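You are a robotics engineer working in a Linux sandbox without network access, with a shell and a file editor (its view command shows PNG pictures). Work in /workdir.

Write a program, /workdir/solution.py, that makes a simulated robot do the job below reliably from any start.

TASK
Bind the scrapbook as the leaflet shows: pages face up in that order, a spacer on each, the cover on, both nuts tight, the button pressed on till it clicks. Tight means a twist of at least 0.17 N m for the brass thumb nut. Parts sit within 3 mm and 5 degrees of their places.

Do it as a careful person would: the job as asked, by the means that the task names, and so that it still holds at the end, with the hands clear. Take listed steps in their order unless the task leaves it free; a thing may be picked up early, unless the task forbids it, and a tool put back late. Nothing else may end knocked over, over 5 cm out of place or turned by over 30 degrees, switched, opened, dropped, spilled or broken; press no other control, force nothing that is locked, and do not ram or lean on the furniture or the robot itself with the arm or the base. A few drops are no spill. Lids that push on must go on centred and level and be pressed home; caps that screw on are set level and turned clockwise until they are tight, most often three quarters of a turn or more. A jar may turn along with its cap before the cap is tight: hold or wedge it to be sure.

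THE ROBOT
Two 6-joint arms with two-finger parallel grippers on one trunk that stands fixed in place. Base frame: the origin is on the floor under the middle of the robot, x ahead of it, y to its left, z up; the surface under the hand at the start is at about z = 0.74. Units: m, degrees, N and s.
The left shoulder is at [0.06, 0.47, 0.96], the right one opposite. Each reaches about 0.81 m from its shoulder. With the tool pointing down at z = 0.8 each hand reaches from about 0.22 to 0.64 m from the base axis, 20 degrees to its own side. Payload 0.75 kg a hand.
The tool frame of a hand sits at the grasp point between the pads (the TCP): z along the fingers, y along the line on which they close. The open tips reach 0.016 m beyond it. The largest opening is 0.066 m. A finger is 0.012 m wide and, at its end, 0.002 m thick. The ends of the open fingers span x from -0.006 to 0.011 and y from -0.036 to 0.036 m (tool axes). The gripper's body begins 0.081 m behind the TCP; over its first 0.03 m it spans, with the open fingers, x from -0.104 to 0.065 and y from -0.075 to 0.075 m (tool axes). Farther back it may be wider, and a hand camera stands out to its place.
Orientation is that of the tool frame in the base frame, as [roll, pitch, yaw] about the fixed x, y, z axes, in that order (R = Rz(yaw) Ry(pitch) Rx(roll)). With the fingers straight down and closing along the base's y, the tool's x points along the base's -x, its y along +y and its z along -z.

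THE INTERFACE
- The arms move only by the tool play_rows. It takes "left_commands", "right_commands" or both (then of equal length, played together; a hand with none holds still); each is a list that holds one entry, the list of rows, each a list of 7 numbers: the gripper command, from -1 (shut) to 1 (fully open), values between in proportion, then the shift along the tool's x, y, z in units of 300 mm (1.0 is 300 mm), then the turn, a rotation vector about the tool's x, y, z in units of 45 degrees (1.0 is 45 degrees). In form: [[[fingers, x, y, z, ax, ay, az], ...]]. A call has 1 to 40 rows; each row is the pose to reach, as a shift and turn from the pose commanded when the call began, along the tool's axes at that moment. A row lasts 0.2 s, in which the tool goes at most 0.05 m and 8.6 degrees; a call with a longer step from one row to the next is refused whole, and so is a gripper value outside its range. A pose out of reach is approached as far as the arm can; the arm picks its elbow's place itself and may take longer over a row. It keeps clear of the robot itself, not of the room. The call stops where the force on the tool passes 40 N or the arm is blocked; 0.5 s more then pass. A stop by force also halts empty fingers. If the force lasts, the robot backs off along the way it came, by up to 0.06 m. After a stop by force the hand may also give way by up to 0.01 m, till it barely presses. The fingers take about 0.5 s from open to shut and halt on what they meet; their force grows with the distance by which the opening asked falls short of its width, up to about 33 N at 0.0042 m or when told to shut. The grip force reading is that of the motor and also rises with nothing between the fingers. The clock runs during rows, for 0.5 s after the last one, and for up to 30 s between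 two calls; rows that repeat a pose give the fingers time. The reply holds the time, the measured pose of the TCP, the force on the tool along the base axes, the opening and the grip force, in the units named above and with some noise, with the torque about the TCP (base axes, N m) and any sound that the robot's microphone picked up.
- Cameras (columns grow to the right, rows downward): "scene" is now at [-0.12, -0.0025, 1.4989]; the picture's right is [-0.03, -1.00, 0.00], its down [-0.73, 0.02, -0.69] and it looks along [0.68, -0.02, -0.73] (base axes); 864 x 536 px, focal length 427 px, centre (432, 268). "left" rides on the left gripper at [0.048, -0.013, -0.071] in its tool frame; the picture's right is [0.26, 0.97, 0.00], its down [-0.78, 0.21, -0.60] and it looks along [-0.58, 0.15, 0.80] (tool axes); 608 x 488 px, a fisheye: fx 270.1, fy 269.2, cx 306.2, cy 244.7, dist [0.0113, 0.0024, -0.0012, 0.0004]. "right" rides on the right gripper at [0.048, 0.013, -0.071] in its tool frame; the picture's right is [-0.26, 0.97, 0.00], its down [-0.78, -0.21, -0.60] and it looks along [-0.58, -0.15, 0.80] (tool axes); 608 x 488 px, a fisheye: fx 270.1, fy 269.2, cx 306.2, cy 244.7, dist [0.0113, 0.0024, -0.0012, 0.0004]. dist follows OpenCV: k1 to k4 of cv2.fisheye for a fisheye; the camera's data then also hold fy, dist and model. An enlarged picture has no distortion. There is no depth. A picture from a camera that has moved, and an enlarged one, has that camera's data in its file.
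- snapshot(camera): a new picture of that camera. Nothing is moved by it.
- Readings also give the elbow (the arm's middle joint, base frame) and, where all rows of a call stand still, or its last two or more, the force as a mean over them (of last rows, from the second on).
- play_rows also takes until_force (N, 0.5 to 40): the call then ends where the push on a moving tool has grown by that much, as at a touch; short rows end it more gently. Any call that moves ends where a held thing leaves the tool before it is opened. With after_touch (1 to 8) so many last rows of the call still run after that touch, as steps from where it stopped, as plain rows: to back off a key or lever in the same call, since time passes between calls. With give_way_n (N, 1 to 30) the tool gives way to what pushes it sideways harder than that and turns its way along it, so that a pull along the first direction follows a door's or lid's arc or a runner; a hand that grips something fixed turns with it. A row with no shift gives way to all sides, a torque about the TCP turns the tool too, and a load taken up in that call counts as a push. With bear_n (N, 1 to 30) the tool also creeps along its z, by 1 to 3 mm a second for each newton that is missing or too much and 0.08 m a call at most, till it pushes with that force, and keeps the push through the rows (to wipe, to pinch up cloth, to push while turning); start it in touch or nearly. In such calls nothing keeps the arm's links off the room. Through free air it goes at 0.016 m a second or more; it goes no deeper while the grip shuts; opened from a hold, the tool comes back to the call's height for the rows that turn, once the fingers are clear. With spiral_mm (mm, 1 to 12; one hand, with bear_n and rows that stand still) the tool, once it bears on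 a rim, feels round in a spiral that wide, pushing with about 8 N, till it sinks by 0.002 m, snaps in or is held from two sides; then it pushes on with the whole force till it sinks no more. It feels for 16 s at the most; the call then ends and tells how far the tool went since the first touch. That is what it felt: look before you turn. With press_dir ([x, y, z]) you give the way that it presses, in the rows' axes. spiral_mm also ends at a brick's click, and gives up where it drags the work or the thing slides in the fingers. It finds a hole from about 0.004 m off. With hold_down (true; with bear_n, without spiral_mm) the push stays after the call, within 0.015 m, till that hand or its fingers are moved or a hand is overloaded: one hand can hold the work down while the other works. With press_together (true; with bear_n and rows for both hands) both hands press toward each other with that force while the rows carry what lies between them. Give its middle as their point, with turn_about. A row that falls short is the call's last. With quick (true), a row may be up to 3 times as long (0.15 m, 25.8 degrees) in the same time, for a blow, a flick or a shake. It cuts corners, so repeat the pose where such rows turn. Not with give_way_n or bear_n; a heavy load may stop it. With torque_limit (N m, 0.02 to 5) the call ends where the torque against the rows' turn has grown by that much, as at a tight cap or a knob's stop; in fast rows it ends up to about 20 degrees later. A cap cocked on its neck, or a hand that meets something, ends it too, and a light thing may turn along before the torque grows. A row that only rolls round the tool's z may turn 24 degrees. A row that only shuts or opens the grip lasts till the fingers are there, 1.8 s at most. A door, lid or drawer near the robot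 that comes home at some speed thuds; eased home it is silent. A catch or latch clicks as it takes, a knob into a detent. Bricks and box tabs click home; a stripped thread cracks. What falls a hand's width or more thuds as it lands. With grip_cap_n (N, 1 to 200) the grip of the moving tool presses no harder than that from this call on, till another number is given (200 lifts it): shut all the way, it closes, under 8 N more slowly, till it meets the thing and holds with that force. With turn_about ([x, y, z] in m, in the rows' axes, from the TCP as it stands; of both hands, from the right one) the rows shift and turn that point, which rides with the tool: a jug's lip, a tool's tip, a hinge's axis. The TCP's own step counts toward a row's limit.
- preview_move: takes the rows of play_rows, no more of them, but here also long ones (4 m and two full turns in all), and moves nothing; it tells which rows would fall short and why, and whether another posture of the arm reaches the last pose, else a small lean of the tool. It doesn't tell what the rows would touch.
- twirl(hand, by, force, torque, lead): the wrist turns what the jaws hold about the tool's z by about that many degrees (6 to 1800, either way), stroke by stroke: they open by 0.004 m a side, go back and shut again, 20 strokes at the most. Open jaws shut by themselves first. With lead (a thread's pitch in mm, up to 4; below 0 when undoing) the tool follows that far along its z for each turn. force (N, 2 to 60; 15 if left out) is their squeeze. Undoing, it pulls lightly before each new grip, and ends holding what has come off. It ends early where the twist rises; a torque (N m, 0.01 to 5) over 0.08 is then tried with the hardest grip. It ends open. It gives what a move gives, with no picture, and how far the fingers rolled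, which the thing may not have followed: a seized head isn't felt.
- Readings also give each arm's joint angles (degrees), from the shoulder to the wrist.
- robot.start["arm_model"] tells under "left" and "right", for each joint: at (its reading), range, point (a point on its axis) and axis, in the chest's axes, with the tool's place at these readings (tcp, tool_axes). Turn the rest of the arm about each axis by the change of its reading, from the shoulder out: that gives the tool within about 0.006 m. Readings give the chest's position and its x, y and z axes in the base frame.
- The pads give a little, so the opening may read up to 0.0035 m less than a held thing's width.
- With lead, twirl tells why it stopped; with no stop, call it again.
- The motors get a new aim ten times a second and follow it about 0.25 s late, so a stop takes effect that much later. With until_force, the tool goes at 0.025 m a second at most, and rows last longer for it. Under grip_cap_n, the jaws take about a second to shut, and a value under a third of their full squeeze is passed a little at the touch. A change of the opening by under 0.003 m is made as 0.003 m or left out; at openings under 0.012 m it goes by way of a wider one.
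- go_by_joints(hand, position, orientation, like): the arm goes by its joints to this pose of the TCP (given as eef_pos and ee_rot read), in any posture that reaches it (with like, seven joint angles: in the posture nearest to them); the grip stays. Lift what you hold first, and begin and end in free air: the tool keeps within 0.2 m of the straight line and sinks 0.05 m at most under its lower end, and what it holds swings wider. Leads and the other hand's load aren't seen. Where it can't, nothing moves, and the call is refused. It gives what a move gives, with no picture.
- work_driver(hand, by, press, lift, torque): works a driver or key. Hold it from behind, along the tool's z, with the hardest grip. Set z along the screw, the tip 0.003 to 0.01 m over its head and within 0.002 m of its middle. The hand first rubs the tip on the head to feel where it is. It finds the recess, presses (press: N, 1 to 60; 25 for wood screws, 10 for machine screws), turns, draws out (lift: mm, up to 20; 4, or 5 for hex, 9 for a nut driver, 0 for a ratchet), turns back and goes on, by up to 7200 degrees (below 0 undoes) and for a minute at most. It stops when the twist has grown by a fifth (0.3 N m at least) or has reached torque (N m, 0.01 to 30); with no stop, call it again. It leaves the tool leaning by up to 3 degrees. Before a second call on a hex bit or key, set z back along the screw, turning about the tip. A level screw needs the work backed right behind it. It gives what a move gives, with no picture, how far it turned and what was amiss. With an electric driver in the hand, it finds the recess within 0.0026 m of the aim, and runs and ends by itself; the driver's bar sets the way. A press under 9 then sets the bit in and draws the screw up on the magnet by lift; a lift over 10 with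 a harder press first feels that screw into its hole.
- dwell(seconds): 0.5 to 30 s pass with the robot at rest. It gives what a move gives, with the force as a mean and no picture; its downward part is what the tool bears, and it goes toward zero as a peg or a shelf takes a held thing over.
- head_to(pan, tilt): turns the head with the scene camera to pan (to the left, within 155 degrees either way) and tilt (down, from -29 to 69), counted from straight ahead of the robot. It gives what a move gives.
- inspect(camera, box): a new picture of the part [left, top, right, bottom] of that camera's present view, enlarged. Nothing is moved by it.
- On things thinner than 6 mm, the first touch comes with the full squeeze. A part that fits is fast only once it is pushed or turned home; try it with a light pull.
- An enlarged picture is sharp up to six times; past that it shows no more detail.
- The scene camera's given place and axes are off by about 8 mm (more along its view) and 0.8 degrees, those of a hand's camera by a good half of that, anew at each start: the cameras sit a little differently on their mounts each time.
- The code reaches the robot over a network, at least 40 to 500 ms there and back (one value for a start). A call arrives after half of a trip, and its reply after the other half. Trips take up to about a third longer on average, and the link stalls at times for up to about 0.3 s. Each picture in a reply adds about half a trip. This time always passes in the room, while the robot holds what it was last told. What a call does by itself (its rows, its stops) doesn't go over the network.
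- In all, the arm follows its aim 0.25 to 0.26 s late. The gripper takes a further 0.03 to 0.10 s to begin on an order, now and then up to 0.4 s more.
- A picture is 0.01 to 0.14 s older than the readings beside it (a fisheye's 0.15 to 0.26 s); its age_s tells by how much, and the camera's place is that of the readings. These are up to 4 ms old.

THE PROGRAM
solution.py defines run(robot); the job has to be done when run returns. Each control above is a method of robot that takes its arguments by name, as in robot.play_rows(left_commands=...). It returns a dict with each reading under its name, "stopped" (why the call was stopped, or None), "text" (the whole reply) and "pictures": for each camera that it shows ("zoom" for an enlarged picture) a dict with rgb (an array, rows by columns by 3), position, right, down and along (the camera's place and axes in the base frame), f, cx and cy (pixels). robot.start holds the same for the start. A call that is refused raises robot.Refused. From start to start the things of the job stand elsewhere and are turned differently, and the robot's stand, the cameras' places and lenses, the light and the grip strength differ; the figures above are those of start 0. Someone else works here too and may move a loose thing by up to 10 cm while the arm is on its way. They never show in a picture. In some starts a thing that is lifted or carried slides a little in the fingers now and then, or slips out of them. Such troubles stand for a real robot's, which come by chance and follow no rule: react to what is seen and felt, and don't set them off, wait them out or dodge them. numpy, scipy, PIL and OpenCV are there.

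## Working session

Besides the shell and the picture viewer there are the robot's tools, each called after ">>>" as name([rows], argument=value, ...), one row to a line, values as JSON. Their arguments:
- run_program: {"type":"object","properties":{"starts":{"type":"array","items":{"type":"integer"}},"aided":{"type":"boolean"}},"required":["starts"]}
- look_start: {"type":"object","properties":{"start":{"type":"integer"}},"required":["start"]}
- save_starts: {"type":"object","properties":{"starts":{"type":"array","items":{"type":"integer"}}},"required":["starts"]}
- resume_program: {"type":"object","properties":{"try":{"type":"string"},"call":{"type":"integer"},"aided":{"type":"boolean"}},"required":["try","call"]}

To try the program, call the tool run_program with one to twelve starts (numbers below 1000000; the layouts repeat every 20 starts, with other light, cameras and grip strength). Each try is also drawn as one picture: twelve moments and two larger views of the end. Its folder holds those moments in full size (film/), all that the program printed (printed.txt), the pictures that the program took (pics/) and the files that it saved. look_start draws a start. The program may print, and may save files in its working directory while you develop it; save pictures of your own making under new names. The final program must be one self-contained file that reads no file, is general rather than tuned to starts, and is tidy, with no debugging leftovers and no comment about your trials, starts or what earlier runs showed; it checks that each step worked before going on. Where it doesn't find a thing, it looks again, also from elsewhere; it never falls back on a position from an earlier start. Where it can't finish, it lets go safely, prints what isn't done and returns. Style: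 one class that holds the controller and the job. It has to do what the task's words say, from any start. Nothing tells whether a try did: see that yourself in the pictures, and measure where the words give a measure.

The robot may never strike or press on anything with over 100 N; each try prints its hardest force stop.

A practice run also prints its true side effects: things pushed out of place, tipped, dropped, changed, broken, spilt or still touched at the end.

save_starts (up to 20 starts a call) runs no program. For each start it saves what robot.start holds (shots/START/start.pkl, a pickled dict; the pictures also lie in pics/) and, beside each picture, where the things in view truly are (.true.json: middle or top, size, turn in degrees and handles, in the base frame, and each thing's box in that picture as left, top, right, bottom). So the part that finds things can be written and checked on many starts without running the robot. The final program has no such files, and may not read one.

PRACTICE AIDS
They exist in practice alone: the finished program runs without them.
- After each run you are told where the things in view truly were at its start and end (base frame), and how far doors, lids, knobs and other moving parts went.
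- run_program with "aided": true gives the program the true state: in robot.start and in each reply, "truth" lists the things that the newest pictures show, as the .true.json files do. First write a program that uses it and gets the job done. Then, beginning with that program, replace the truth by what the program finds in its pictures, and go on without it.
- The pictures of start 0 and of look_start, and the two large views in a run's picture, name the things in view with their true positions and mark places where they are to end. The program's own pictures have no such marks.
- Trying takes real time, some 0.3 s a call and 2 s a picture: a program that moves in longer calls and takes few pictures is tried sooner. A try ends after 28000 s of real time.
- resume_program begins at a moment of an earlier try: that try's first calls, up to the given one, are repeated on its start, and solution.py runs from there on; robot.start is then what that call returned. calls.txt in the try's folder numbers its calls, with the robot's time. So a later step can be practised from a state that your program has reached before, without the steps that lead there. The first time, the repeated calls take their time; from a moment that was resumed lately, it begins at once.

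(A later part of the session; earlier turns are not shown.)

```bash
cd /workdir; wc -l src/*.py; ls runs | tail -30; cat src/00_geom.py src/05_parts.py
```

```text
  158 src/00_geom.py
   50 src/05_parts.py
  189 src/10_edges.py
  255 src/15_find.py
   18 src/17_leaflet.py
   63 src/20_calib.py
  128 src/25_plan.py
  248 src/30_control.py
  388 src/40_job.py
  165 src/45_finish.py
    4 src/50_run.py
 1666 total
034_start60
034_start61
034_start65
034_start69
034_start75
034_start77
035_start62
035_start63
035_start64
035_start66
035_start67
035_start68
035_start70
035_start72
035_start73
035_start74
035_start78
035_start80
036_start81
036_start84
036_start85
036_start86
036_start87
036_start88
036_start89
036_start91
036_start95
036_start96
036_start97
036_start99
"""Binds the scrapbook: stacks pages and spacers on the posts, adds the cover, the nuts and the button."""
from itertools import permutations
from types import SimpleNamespace as Record

import cv2
import numpy as np
from scipy.optimize import least_squares
from scipy.spatial.transform import Rotation

HANDS = ('left', 'right')
JOINTS = [0, 1, 3, 4, 5, 6]
MM = 0.001
DEG = np.pi / 180
ROW = np.array([0.3] * 3 + [45 * DEG] * 3)

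Unfinished = RuntimeError


# ---------------------------------------------------------------- poses

def pose(position=(0, 0, 0), turn=(0, 0, 0)):
    """4 x 4 pose from a position and a rotation vector or matrix."""
    out = np.eye(4)
    turn = np.asarray(turn, float)
    out[:3, :3] = turn if turn.ndim == 2 else cv2.Rodrigues(turn)[0]
    out[:3, 3] = position
    return out


def step(twist):
    return pose(twist[:3], twist[3:])


def twist_of(frame):
    skew = np.array([frame[2, 1] - frame[1, 2], frame[0, 2] - frame[2, 0], frame[1, 0] - frame[0, 1]]) / 2
    sine, cosine = np.linalg.norm(skew), (np.trace(frame[:3, :3]) - 1) / 2
    if cosine < 0:
        return np.r_[frame[:3, 3], Rotation.from_matrix(frame[:3, :3]).as_rotvec()]
    return np.r_[frame[:3, 3], skew * (np.arctan2(sine, cosine) / sine if sine > 1e-12 else 1)]


def inverse(frame):
    return pose(-frame[:3, :3].T @ frame[:3, 3], frame[:3, :3].T)


def carry(frame, points):
    return np.asarray(points) @ frame[:3, :3].T + frame[:3, 3]


def shifted(frame, x=0.0, y=0.0, z=0.0):
    """The frame moved along the base axes."""
    return pose((x, y, z)) @ frame


def flat(position, yaw):
    return pose(position, (0, 0, yaw))


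def yaw_of(frame):
    return np.arctan2(frame[1, 0] - frame[0, 1], frame[0, 0] + frame[1, 1])


def tilt_of(frame):
    return np.arccos(np.clip(frame[2, 2], -1, 1))


def wrapped(angle, period=2 * np.pi):
    return (angle + period / 2) % period - period / 2


def squared_up(axes):
    u, _, v = np.linalg.svd(np.array(axes, float))
    return u @ v


def hand_down(position, yaw=0.0, lean=0.0):
    """Tool pose with the fingers down, leaning so that they point towards the yaw."""
    return flat(position, yaw) @ pose(turn=(0, np.pi - lean, 0))


def between(start, end, part):
    change = twist_of(inverse(start) @ end)
    return start @ step(change * part)


# ---------------------------------------------------------------- kinematics

def chain(arm, q):
    """Tool pose and Jacobian of the arm model at the joint angles q."""
    frame, axes, points = np.eye(4), [], []
    for axis, point, angle in zip(arm.axes, arm.points, q - arm.home):
        axes.append(frame[:3, :3] @ axis)
        points.append(carry(frame, point))
        turn = cv2.Rodrigues(axis * angle)[0]
        frame = frame @ pose(point - turn @ point, turn)
    tool = frame @ arm.tool
    axes = np.array(axes)
    return tool, np.vstack([np.cross(axes, tool[:3, 3] - np.array(points)).T, axes.T])


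def solve(arm, goal, q):
    """Joint angles near q at which the arm model has the goal pose."""
    q = np.array(q)
    for _ in range(40):
        tool, jacobian = chain(arm, q)
        miss = np.r_[goal[:3, 3] - tool[:3, 3], twist_of(pose(turn=goal[:3, :3] @ tool[:3, :3].T))[3:]]
        if np.abs(miss).max() < 1e-5:
            break
        change = np.linalg.solve(jacobian.T @ jacobian + 1e-5 * np.eye(6), jacobian.T @ miss)
        q += change * min(1, 0.3 / np.abs(change).max())
    return q


def true_tool(arm, q, errors=None):
    """Where the tool truly is at the readings q. The errors: joint offsets, base, camera mount."""
    errors = arm.errors if errors is None else errors
    return arm.base @ step(errors[6:12]) @ inverse(arm.base) @ chain(arm, q + errors[:6])[0]


def true_camera(arm, q, errors=None):
    errors = arm.errors if errors is None else errors
    return true_tool(arm, q, errors) @ arm.mount @ step(errors[12:18])


def readings_for(arm, goal, q):
    """The readings near q at which the tool truly has the goal pose."""
    nominal = arm.base @ inverse(step(arm.errors[6:12])) @ inverse(arm.base) @ goal
    return solve(arm, nominal, q + arm.errors[:6]) - arm.errors[:6]


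def posture_for(arm, goal):
    """The readings, elbow up, at which the tool truly has the goal pose."""
    outward = goal[:2, 3] - arm.base[:2, 3]
    heading = np.arctan2(outward[1], outward[0]) - arm.heading
    q = arm.home + np.r_[heading * arm.axes[0, 2], 0, 0, 0, 0, 0]
    q[5] += yaw_of(inverse(chain(arm, q)[0]) @ goal) * np.sign(arm.axes[5] @ arm.tool[:3, 2])
    return wrapped(readings_for(arm, goal, q))


def camera_pose(picture):
    return pose(picture['position'], squared_up([picture['right'], picture['down'], picture['along']]).T)


def read_pose(reply, hand):
    return pose(reply[hand + '_eef_pos'], Rotation.from_euler('xyz', reply[hand + '_ee_rot'], degrees=True).as_matrix())


def new_arm(start, hand):
    model, chest = start['arm_model'][hand], pose(start['chest position'], squared_up(start['chest axes']).T)
    axes = np.array(model['axis'])[JOINTS] @ chest[:3, :3].T
    points = carry(chest, np.array(model['point'])[JOINTS])
    tool = chest @ pose(model['tcp'], squared_up(model['tool_axes']).T)
    home = np.radians(model['at'])[JOINTS]
    return Record(hand=hand, side=1 if hand == 'left' else -1, axes=axes / np.linalg.norm(axes, axis=1)[:, None],
                  heading=np.arctan2(*(tool[:3, 3] - points[1])[1::-1]), points=points, tool=tool, home=home, base=pose(points[1]), q=home.copy(), lag=np.zeros(6),
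                  limits=np.radians(model['range'])[JOINTS], errors=np.zeros(18), sightings=[], opening=OPEN, load=None,
                  covariance=np.diag(ERROR_SPREAD ** 2),
                  mount=inverse(tool) @ camera_pose(start['pictures'][hand]))


# ---------------------------------------------------------------- the robot and the kit

TIP = 0.016
# Slices of a finger: height over the tip, back and front (tool x), thickness.
FINGER = [(0.0, -0.001, 0.009, 0.002), (0.040, -0.006, 0.018, 0.018), (0.050, -0.007, 0.021, 0.042),
          (0.080, -0.012, 0.026, 0.048)]
# Edges are sought in brightness and two colour differences; weaker ones than FAINT count little.
CONTRAST = np.array([[0.35, 0.9, 0.0], [0.45, -0.9, 0.7], [0.2, 0.0, -0.7]], np.float32)
FAINT = 4.0

# Heights are counted from the project board, whose top is set to BOARD_TOP.
BOARD_TOP = 0.751
BOARD = (0.30, 0.86, 0.011)
TABLE_TOP = BOARD_TOP - BOARD[2]
SHEET = (0.140, 0.100, 0.003)
SPACER = (0.100, 0.020, 0.008)
NUT = (0.024, 0.013)
KNURL = 0.009
BUTTON = (0.026, 0.010)
RISER = 0.007
# In a sheet's frame, x runs from the spine to the fore edge and the origin is in the middle of its face.
SPINE = -0.060
HOLE_OFFSET = 0.030
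POST_TOP = 0.071
RELIEF = 0.008
LABEL = (0.052, 0.032, 0.010, 0.016)
STUD = (0.010, -0.026, 0.007)

# Tints: hue, its tolerance, range of saturation, range of brightness.
TINTS = {'green': (120, 35, (0.35, 1), (30, 255)), 'red': (358, 9, (0.6, 1), (50, 255)),
         'blue': (225, 25, (0.45, 1), (30, 255)), 'yellow': (47, 8, (0.65, 1), (70, 255)),
         'pink': (341, 17, (0.3, 0.75), (70, 255)), 'cover': (0, 180, (0, 0.6), (0, 70)),
         'board': (36, 14, (0.25, 0.7), (70, 255)), 'spacer': (28, 12, (0.35, 0.95), (20, 255)),
         'nut': (39, 9, (0.66, 1), (70, 255)), 'button': (16, 9, (0.72, 1), (90, 255))}
WOOD = np.array([183.0, 154.0, 112.0])
CASTS = [(1, 1, 1), (0.96, 1, 1.09), (1.04, 1, 0.92), (1, 0.94, 1), (1, 1.06, 1)]
PAPER = {'green': (75, 142, 61), 'red': (195, 68, 66), 'blue': (56, 83, 155), 'yellow': (213, 185, 66),
         'pink': (208, 133, 152), 'cover': (69, 63, 56)}
# On the leaflet: the colours of the pages, and where the steps that add a page are, as angles of sight.
INKS = {'green': (0.56, 0.93, 0.46), 'red': (0.95, 0.31, 0.29), 'blue': (0.43, 0.55, 0.94), 'yellow': (0.96, 0.76, 0.24)}
STEPS = np.array([(0, 0), (1, 0), (2, 0), (0, 1), (1, 1)]) * (0.117, 0.077)
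PAGES = ('green', 'red', 'blue', 'yellow', 'pink')
SHEETS = (*PAGES, 'cover')
ROUND = ('nut', 'button')
# The point of each kind of part that has to meet the posts or the stud.
HOLES = dict.fromkeys(SHEETS, (SPINE, 0, 0)) | {'spacer': (0, 0, 0), 'nut': (0, 0, -NUT[1]), 'button': (0, 0, -BUTTON[1])}
RESTING = dict.fromkeys(SHEETS, BOARD_TOP + RISER + SHEET[2]) | {'spacer': BOARD_TOP + SPACER[2] / 2}
NAMES = {name: name + ' page' for name in PAGES} | {name: name for name in ('cover', 'spacer', 'nut', 'button')}
```

```bash
cd /workdir; cat src/10_edges.py src/15_find.py
```

```text
# ---------------------------------------------------------------- pictures

def new_view(picture, frame, rgb=None):
    """A picture with its lens and its camera's pose. `clear` marks the pixels that show the work."""
    rgb = picture['rgb'] if rgb is None else rgb
    smooth = cv2.GaussianBlur(rgb.astype(np.float32), (0, 0), 0.6)
    clear = np.zeros(rgb.shape[:2], np.uint8)
    clear[3:-3, 3:-3] = 1
    return Record(frame=frame, rgb=smooth, colour=smooth @ CONTRAST, clear=clear, dist=picture.get('dist'),
                  focal=np.array([picture['f'], picture.get('fy', picture['f'])]),
                  centre=np.array([picture['cx'], picture['cy']]) - 0.5)


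def project(view, points):
    local = carry(inverse(view.frame), points)
    if view.dist is None:
        return local[:, :2] / np.maximum(local[:, 2:], 1e-3) * view.focal + view.centre
    radius = np.hypot(local[:, 0], local[:, 1]) + 1e-9
    angle = np.arctan2(radius, local[:, 2])
    bent = angle * np.polyval([*view.dist[::-1], 1], angle ** 2)
    return local[:, :2] * (bent / radius)[:, None] * view.focal + view.centre


def sample(image, pixels, mode=cv2.INTER_LINEAR):
    pixels = np.asarray(pixels, np.float32)
    return cv2.remap(image, pixels[..., 0], pixels[..., 1], mode)


def shown(view, points):
    """Which of the points lie in a clear part of the picture."""
    return sample(view.clear, project(view, points)[:, None], cv2.INTER_NEAREST)[:, 0] > 0


def hide(view, corners):
    """Marks what lies behind the convex body with these corners as not clear."""
    if view.dist is not None:
        parts = np.linspace(0, 1, 9)[:, None, None]
        corners = (corners * parts + np.roll(corners, 1, axis=0) * (1 - parts)).reshape(-1, 3)
    cv2.fillConvexPoly(view.clear, cv2.convexHull(np.rint(project(view, corners)).astype(np.int32)), 0)


def hide_fingers(view, tool, gap):
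    """Marks the fingers, whatever is dark right beside them and the lens's dark corners as not clear."""
    for side in (-1, 1):
        slices = np.array([[(x, side * (gap / 2 + y), TIP - height)
                            for x, y in [(back, 0), (front, 0), (front, thick), (back, thick)]]
                           for height, back, front, thick in FINGER])
        for lower, upper in zip(slices, slices[1:]):
            for part in np.linspace(0, 0.75, 4):
                hide(view, carry(tool, np.vstack([lower * (1 - k) + upper * k for k in (part, part + 0.25)])))
    beside = cv2.erode(view.clear, disc(14)) == 0
    beside[:20] = False
    view.clear[beside & (view.rgb.max(axis=2) < 60)] = 0
    rows, columns = np.indices(view.clear.shape)
    view.clear[np.hypot(columns - view.centre[0], rows - view.centre[1]) > 299] = 0
    view.clear = cv2.erode(view.clear, disc(2))


def disc(radius):
    return cv2.getStructuringElement(cv2.MORPH_ELLIPSE, (2 * radius + 1, 2 * radius + 1))


def tinted(rgb, tint):
    """Where the colours have the tint: hue, hue tolerance, saturation range and brightness range."""
    hue, spread, saturation, brightness = tint
    h, s, v = np.moveaxis(cv2.cvtColor(rgb, cv2.COLOR_RGB2HSV), -1, 0)
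    return ((np.abs(wrapped(h - hue, 360)) <= spread) & (s >= saturation[0]) & (s <= saturation[1])
            & (v >= brightness[0]) & (v <= brightness[1]))


# ---------------------------------------------------------------- edge models
# A model has a row for each point on an edge: the point, the edge's direction, the normals of the
# two faces that meet there and, for the outline of a round side, its offset from the axis.

def edge(start, end, face, other, spacing, bulge=0.0):
    start, end = np.array(start, float), np.array(end, float)
    length = np.linalg.norm(end - start)
    count = max(1, round(length / spacing))
    return np.array([[*(start + (end - start) * (k + 0.5) / count), *(end - start) / length, *face, *other, bulge]
                     for k in range(count)])


def prism(corners, bottom, top, spacing, foot=True):
    """The edges of an upright prism whose corners run anticlockwise."""
    edges = []
    for a, b in zip(corners, np.roll(corners, -1, axis=0)):
        side = np.r_[b[1] - a[1], a[0] - b[0], 0] / np.linalg.norm(np.subtract(b, a))
        edges.append(edge((*a, top), (*b, top), side, (0, 0, 1), spacing))
        if foot:
            edges.append(edge((*a, bottom), (*b, bottom), side, (0, 0, -1), 2 * spacing))
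    return np.vstack(edges)


def oblong(length, width, x=0.0, y=0.0):
    return np.array([(1, 1), (-1, 1), (-1, -1), (1, -1)]) * (length / 2, width / 2) + (x, y)


def circle(radius, count, x=0.0, y=0.0):
    angles = np.arange(count) * 2 * np.pi / count
    return radius * np.c_[np.cos(angles), np.sin(angles)] + (x, y)


def rim(radius, centre, count=16, up=1, outer=False):
    """A round edge in a level face: of a hole or, if outer, of a round side."""
    return np.array([[*(np.r_[x, y, 0] * radius + centre), -y, x, 0, 0, 0, up, *((x, y, 0) if outer else (0, 0, up)), 0]
                     for x, y in circle(1, count)])


def rod(radius, x, y, bottom, top, spacing):
    return np.vstack([edge((x, y, bottom), (x, y, top), (0, 0, 0), (0, 0, 0), spacing, side * radius)
                      for side in (-1, 1)])


def placed(model, frame):
    turned = (model[:, :12].reshape(-1, 4, 3) @ frame[:3, :3].T).reshape(-1, 12)
    turned[:, :3] += frame[:3, 3]
    return np.c_[turned, model[:, 12]]


def visible_edges(view, model, at):
    """Points (in the model's frame) of the edges in sight, and the normals to them in the picture."""
    sight = carry(inverse(at), view.frame[:3, 3]) - model[:, :3]
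    sight /= np.linalg.norm(sight, axis=1)[:, None]
    across = np.cross(model[:, 3:6], sight)
    slant = np.linalg.norm(across, axis=1)
    points = model[:, :3] + across * (model[:, 12] / (slant + 1e-9))[:, None]
    facing = (np.einsum('nfk,nk->nf', model[:, 6:12].reshape(-1, 2, 3), sight) > 0.02).any(axis=1)
    seen = (facing | (model[:, 12] != 0)) & (slant > 0.1) & shown(view, carry(at, points))
    points = points[seen]
    along = project(view, carry(at, points + 1e-4 * model[seen, 3:6])) - project(view, carry(at, points))
    along /= np.linalg.norm(along, axis=1)[:, None]
    return points, np.c_[along[:, 1], -along[:, 0]]


def edges_near(view, pixels, normals, reach):
    """Offsets along the normals and strengths of the strongest edges within reach of each pixel."""
    offsets = np.arange(-reach - 1, reach + 1.1, 0.5 if reach < 8 else 1.0)
    lines = pixels[:, None] + offsets[:, None] * normals[:, None]
    along = np.c_[-normals[:, 1], normals[:, 0]][:, None]
    change = sum(sample(view.colour, lines + k * along + 0.6 * normals[:, None])
                 - sample(view.colour, lines + k * along - 0.6 * normals[:, None]) for k in (-1.3, 0, 1.3))
    slope = np.linalg.norm(change, axis=2) / 3.6 * sample(view.clear, lines, cv2.INTER_NEAREST)
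    before, here, after = slope[:, :-2], slope[:, 1:-1], slope[:, 2:]
    peaks = np.where((here > before) & (here >= after) & (before > 0) & (after > 0), here, 0)
    exact = offsets[1:-1] + (offsets[1] - offsets[0]) * (after - before) / (2 * (2 * here - before - after) + 1e-6)
    best = np.argsort(-peaks, axis=1)[:, :3 + reach // 5]
    strength = np.take_along_axis(peaks, best, axis=1)
    return np.take_along_axis(exact, best, axis=1), strength ** 2 / (strength ** 2 + FAINT ** 2)


def fit(view, model, guess, spread, tries=40):
    """The pose near the guess at which the model's edges lie on edges of the picture.

    The spread is the guess's uncertainty: six deviations in the model's frame or a matrix of such twists.
    The result has the pose, the share of the edges that were found, their number and the information on the pose.
    """
    basis = np.diag(spread) if np.ndim(spread) == 1 else np.asarray(spread)
    state = np.zeros(basis.shape[1])
    for stage in range(3):
        at = guess @ step(basis @ state)
        points, normals = visible_edges(view, model, at)
        if len(points) < 12:
            return Record(at=guess, share=0.0, count=0, information=np.zeros((6, 6)))
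        pixels = project(view, carry(at, points))
        slopes = np.array([((project(view, carry(at @ step(1e-4 * unit), points)) - pixels) * normals).sum(axis=1)
                           for unit in np.eye(6)]).T / 1e-4
        jacobian = slopes @ basis
        wide = np.percentile(np.linalg.norm(jacobian, axis=1), 80)
        reach = int(np.clip(2.5 * wide, 4, 60)) if stage == 0 else 4
        offsets, strengths = edges_near(view, pixels, normals, reach)
        offsets += (jacobian @ state)[:, None]
        states = np.random.default_rng(0).normal(size=(tries if stage == 0 else 1, len(state)))
        states[0] = state
        weight = min(0.5, 60 / len(points))
        for blur in np.r_[np.geomspace(max(reach / 6, 1.0), 0.6, 9), 0.6, 0.6]:
            misses = offsets - (states @ jacobian.T)[..., None]
            pulls = strengths * np.exp(-0.5 * np.minimum((misses / blur) ** 2, 50))
            found = pulls.sum(axis=2)
            trust = weight / blur ** 2 / (found + 0.15)
            curvature = (jacobian.T * (trust * found)[:, None]) @ jacobian + np.eye(len(state))
            pull = (trust * (pulls * misses).sum(axis=2)) @ jacobian - states
            states += np.linalg.solve(curvature, pull[..., None])[..., 0]
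        best = np.argmax(weight * np.log(found + 0.15).sum(axis=1) - 0.5 * (states ** 2).sum(axis=1))
        state = states[best]
    hits = ((np.abs(misses[best]) < 1.0) & (strengths > 0.3)).any(axis=1)
    return Record(at=guess @ step(basis @ state), share=hits.mean(), count=int(hits.sum()),
                  information=(slopes.T * (trust * found)[best]) @ slopes)


def sheet_model():
    holes = [rim(0.0038, (SPINE, y, 0)) for y in (-HOLE_OFFSET, HOLE_OFFSET)]
    return np.vstack([prism(oblong(*SHEET[:2]), -SHEET[2], 0, 0.004), *holes])


def spacer_model():
    body = prism(oblong(*SPACER[:2]), -SPACER[2] / 2, SPACER[2] / 2, 0.003, foot=False)
    return np.vstack([body, placed(body, pose(turn=(np.pi, 0, 0))), SPACER_HOLES])


def round_model(radius, height, face, chamfer):
    """A round part with a flat face of that radius on top."""
    return np.vstack([rim(face, (0, 0, 0), 32), rim(radius, (0, 0, -height), 24, up=-1, outer=True),
                      rod(radius, 0, 0, -height, -chamfer, 0.003)])


def board_model():
    """The board's outline, in which the short ends count as much as the long sides."""
    outline = prism(oblong(*BOARD[:2]), -BOARD[2], 0, 0.004)
    return outline[(np.abs(outline[:, 3]) > 0.5) | (np.arange(len(outline)) % 3 == 0)]


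def posts_model(bare_from):
    """The posts above that height, in the back cover's frame."""
    return np.vstack([rod(0.003, SPINE, y, bare_from, POST_TOP - 0.003, 0.0015) for y in (-HOLE_OFFSET, HOLE_OFFSET)])


SPACER_HOLES = np.vstack([rim(0.00375, (x, 0, up * SPACER[2] / 2), up=up)
                          for x in (-HOLE_OFFSET, HOLE_OFFSET) for up in (-1, 1)])
MODELS = dict.fromkeys(PAGES, sheet_model()) | {
    'cover': np.vstack([sheet_model(), prism(oblong(*LABEL), 0, RELIEF, 0.003)]), 'spacer': spacer_model(),
    'nut': np.vstack([round_model(0.0117, KNURL, 0.0111, 0.001), rim(0.0033, (0, 0, 0))]),
    'button': np.vstack([round_model(0.013, BUTTON[1], 0.0118, 0.0012), rim(0.013, (0, 0, -0.0012), 32, outer=True)]),
    'stud': round_model(0.003, STUD[2], 0.002, 0.002), 'board': board_model()}


# ---------------------------------------------------------------- finding things in the scene picture

AREA = ((0.15, 0.78), (-0.66, 0.70))
PLAN_HEIGHT = 0.76


def spread_of(level, height, tilt, yaw):
    return np.array([level * MM, level * MM, height * MM, tilt * DEG, tilt * DEG, yaw * DEG])


def plan_of(view, height):
    """The work area at that height as seen from above: a pixel to the millimetre, rows along x."""
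    x, y = np.meshgrid(np.arange(*AREA[0], MM), np.arange(*AREA[1], MM), indexing='ij')
    pixels = project(view, np.c_[x.ravel(), y.ravel(), np.full(x.size, height)])
    return sample(view.rgb, pixels.reshape(*x.shape, 2))


def patches(mask, least, most, close=0, trim=0):
    """Middle, yaw of the long side and elongation of each patch of a plan's mask with an area (mm2) in that range."""
    mask = cv2.morphologyEx(mask.astype(np.uint8), cv2.MORPH_CLOSE, disc(close))
    outlines = cv2.findContours(mask, cv2.RETR_LIST, cv2.CHAIN_APPROX_SIMPLE)[0]
    mask[:] = 0
    for outline in outlines:
        if least / 2 - 8 < -cv2.contourArea(outline, oriented=True) + 1 < 2 * most:
            cv2.drawContours(mask, [outline], 0, 1, -1)
    mask = cv2.morphologyEx(mask, cv2.MORPH_OPEN, disc(trim))
    found = []
    for contour in cv2.findContours(mask, cv2.RETR_EXTERNAL, cv2.CHAIN_APPROX_SIMPLE)[0]:
        (row, column), sides, angle = cv2.minAreaRect(contour[:, 0, ::-1].copy())
        if least <= cv2.contourArea(contour) + cv2.arcLength(contour, True) / 2 <= most:
            found.append(Record(middle=np.array([row * MM + AREA[0][0], column * MM + AREA[1][0]]),
                                yaw=(angle + 90 * (sides[1] > sides[0])) * DEG,
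                                elongation=(max(sides) + 1) / (min(sides) + 1)))
    return found


def tinted_patches(plan, name, least, most, close, trim):
    """The patches of that tint under the several limits that other light may call for, each once."""
    hue, spread, saturation, brightness = TINTS[name]
    found = []
    for ease in (1.0, 0.82, 1.15, 0.65):
        tint = hue, spread, (saturation[0] * ease, saturation[1]), (brightness[0], brightness[1] * ease ** 2)
        for patch in patches(tinted(plan, tint if name == 'cover' else (*tint[:3], brightness)), least, most, close, trim):
            if all(np.linalg.norm(patch.middle - other.middle) > 0.003 for other in found):
                found.append(patch)
    return found


def best_fit(view, model, guesses, spread, tries=40):
    fits = [fit(view, model, guess, spread, tries) for guess in guesses]
    return max(fits, key=lambda found: found.share, default=Record(share=0.0))


def distinct(fits, least, apart=0.015):
    """The poses of the fits with at least that share; of those at one place only the best."""
    kept = []
    for found in sorted(fits, key=lambda found: -found.share):
        if found.share > least and all(np.linalg.norm(found.at[:3, 3] - at[:3, 3]) > apart for at in kept):
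            kept.append(found.at)
    return kept


def find_board(view):
    """The board, sought as an oblong with much wood inside its outline and little just outside."""
    cell, middle = 0.004, np.array([55, 120])
    plan = cv2.resize(plan_of(view, BOARD_TOP), None, fx=MM / cell, fy=MM / cell, interpolation=cv2.INTER_AREA)
    hue, spread, saturation, brightness = TINTS['board']
    guesses = []
    for ease in (1.0, 1.3, 0.7):
        wood = tinted(plan, (hue, spread, (saturation[0] * ease, saturation[1]), brightness)).astype(np.float32)
        matches = []
        for yaw in np.arange(-12, 12.1, 1) * DEG:
            template = np.zeros(2 * middle + 1, np.float32)
            for margin, weight in ((0.05, -2), (0, 1)):
                corners = oblong(BOARD[0] + margin, BOARD[1] + margin) @ flat((0, 0, 0), yaw)[:2, :2].T / cell + middle
                cv2.fillConvexPoly(template, np.rint(16 * corners[:, ::-1]).astype(np.int32), weight, shift=4)
            score = cv2.matchTemplate(wood, template, cv2.TM_CCORR)
            place = (np.unravel_index(score.argmax(), score.shape) + middle + 0.4) * cell + np.array(AREA)[:, 0]
            matches.append((score.max(), flat((*place, BOARD_TOP), yaw)))
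        guesses.append(max(matches, key=lambda match: match[0])[1])
    found = best_fit(view, MODELS['board'], guesses, spread_of(12, 12, 0.8, 1.2), 100)
    lifted = [found.at @ pose((0, y, z)) for y in (-0.004, 0, 0.004) for z in (-0.007, 0, 0.007)]
    found = best_fit(view, MODELS['board'], lifted, spread_of(4, 5, 0.5, 0.3))
    return found.at if found.share > 0.6 else None


def colour_at(view, points):
    return np.median(sample(view.rgb, project(view, points)[:, None])[:, 0], axis=0)


def grid(length, width, x=0.0, count=12):
    return np.array([(x + u * length, v * width, 0) for u in np.linspace(-0.5, 0.5, count)
                     for v in np.linspace(-0.5, 0.5, count)])


def wood_gain(view, board):
    """The gains that even out exposure and colour cast, going by the board's bare wood."""
    bare = carry(board, np.vstack([grid(0.02, 0.8, -0.005), grid(0.12, 0.16, -0.08)]))
    return WOOD / np.maximum(colour_at(view, bare[shown(view, bare) | (shown(view, bare).sum() < 10)]), 1)


def balanced(view, board, cast):
    return Record(**vars(view) | {'rgb': np.minimum(view.rgb * wood_gain(view, board) * cast, 255).astype(np.float32)})


def sheet_named(colour):
    """The sheet whose paper is nearest to that colour."""
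    def shade(rgb):
        return np.r_[np.array(rgb) / np.max(rgb), 0.5 * np.log(np.max(rgb))]
    return min(SHEETS, key=lambda name: np.linalg.norm(shade(colour) - shade(PAPER[name])))


def paper_of(view, at):
    return colour_at(view, carry(at, grid(0.105, 0.09, 0.012)))


def has_colour(view, name, at):
    """Whether the sheet that lies there is the one of that name, and not another or the pale back cover."""
    colour = paper_of(view, at)
    return sheet_named(colour) == name and (name == 'cover' or colour.min() < 0.69 * colour.max())


def find_sheets(view, plan):
    height = BOARD_TOP + RISER + SHEET[2]
    fits = []
    for name, patch in [(name, patch) for name in SHEETS for patch in tinted_patches(plan, name, 7000, 20000, 3, 6)]:
        guesses = [flat((*patch.middle, height), patch.yaw + half) for half in (0, np.pi)]
        fits.append(best_fit(view, MODELS[name], guesses, spread_of(4, 2, 1.5, 3)))
        if fits[-1].share < 0.8:
            askew = best_fit(view, MODELS[name], guesses, spread_of(5, 7, 5, 3), 100)
            fits += [askew] * bool(askew.share > fits[-1].share + 0.08)
    found = {name: [] for name in SHEETS}
    for at in distinct(fits, 0.55, apart=0.05):
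        found[sheet_named(paper_of(view, at))].append(at)
    return found


def holes_in(plan):
    """Middles of the small round spots of a plan that are much darker than what lies round them."""
    bright = cv2.GaussianBlur(plan.max(axis=2), (0, 0), 0.8)
    around = cv2.morphologyEx(bright, cv2.MORPH_CLOSE, disc(7))
    found = []
    for darkness in (0.3, 0.45, 0.6):
        for patch in patches(bright < darkness * around, 8, 110):
            if patch.elongation < 2.2 and all(np.linalg.norm(patch.middle - other) > 0.004 for other in found):
                found.append(patch.middle)
    return found


def tint_share(view, points, name):
    return tinted(sample(view.rgb, project(view, points)[:, None]), TINTS[name]).mean()


def moved_to_height(view, point, height):
    """The point at that height on the line of sight through the given one."""
    eye = view.frame[:3, 3]
    return eye + (point - eye) * (height - eye[2]) / (point[2] - eye[2])


def over(frame, size, point, margin=0.0):
    """Whether the point lies over or under the oblong of that size, widened by the margin."""
    return (np.abs(carry(inverse(frame), point)[..., :2]) < np.array(size[:2]) / 2 + margin).all(axis=-1)


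def spacer_between(view, holes, height, rise, roll):
    """The spacer whose holes are seen there, if they are about that high, one by rise above the other; else None."""
    one, other = (moved_to_height(view, hole, height + up * rise / 2) for hole, up in zip(holes, (1, -1)))
    span = one - other
    face = flat((one + other) / 2, np.arctan2(span[1], span[0])) @ pose(turn=(0, -rise / 0.06, 0)) @ pose(turn=(roll, 0, 0))
    if abs(np.linalg.norm(span) - 2 * HOLE_OFFSET) > 0.005 or face[:3, 2] @ (view.frame[:3, 3] - face[:3, 3]) < 0.2:
        return None
    return face @ pose((0, 0, -SPACER[2] / 2))


def find_spacers(view, holes, board):
    """The spacers, found by their pairs of holes: flat, tipped over the board's edge, rolled or on edge."""
    fits = []
    for pair in [(one, other) for index, one in enumerate(holes) for other in holes[:index]]:
        strip = pair[0] + np.linspace(0.15, 0.85, 15)[:, None] * (pair[1] - pair[0])
        if abs(np.linalg.norm(pair[0] - pair[1]) - 2 * HOLE_OFFSET) > 0.016 or tint_share(view, strip, 'spacer') < 0.7:
            continue
        level = (BOARD_TOP if over(board, BOARD, strip[7]) else TABLE_TOP) + SPACER[2]
        ways = [(level, 0, 0, spread_of(1.5, 0.3, 1, 2))]
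        ways += [(BOARD_TOP + 0.006, rise, 0, spread_of(2, 2, 4, 2)) for rise in (-0.01, 0.01)]
        ways += [(BOARD_TOP + 0.002, 0, roll * DEG, spread_of(2, 2, 8, 2)) for roll in (0, 35, -35, 90, -90)]
        found = Record(share=0.0)
        for height, rise, roll, spread in ways:
            guess = spacer_between(view, pair, height, rise, roll)
            if guess is not None and found.share < 0.9:
                other = fit(view, MODELS['spacer'], guess, spread)
                found = other if other.share > found.share + 0.04 else found
        if found.share > 0 and fit(view, SPACER_HOLES, found.at, spread_of(0.3, 0.3, 0.1, 0.1)).share > 0.5:
            fits.append(found)
    return distinct(fits, 0.6)


def find_round(view, plan, holes, name):
    """The nuts, which must show a hole, or the button."""
    height = (NUT if name == 'nut' else BUTTON)[1]
    fits = []
    for patch in tinted_patches(plan, name, 300, 1200, 1, 4):
        middle = np.r_[patch.middle, PLAN_HEIGHT]
        if patch.elongation < 1.7 and (name == 'button' or any(np.linalg.norm(middle - hole) < 0.01 for hole in holes)):
            guess = pose(moved_to_height(view, middle, BOARD_TOP + height / 2) + (0, 0, height / 2))
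            fits.append(fit(view, MODELS[name], guess, spread_of(3, 0.5, 1, 0)))
    return distinct(fits, 0.55)


def find_parts(view, board):
    """For each kind of part, the poses of those that lie about."""
    plan = plan_of(view, PLAN_HEIGHT)
    parts = find_sheets(view, plan)
    holes = [np.r_[hole, PLAN_HEIGHT] for hole in holes_in(plan)]
    holes = [hole for hole in holes if not any(over(at, SHEET, hole) for name in SHEETS for at in parts[name])]
    parts |= {name: find_round(view, plan, holes, name) for name in ('nut', 'button')}
    holes = [hole for hole in holes if not any(over(at, (NUT[0], NUT[0]), hole) for at in parts['nut'])]
    return parts | {'spacer': find_spacers(view, holes, board)}
```

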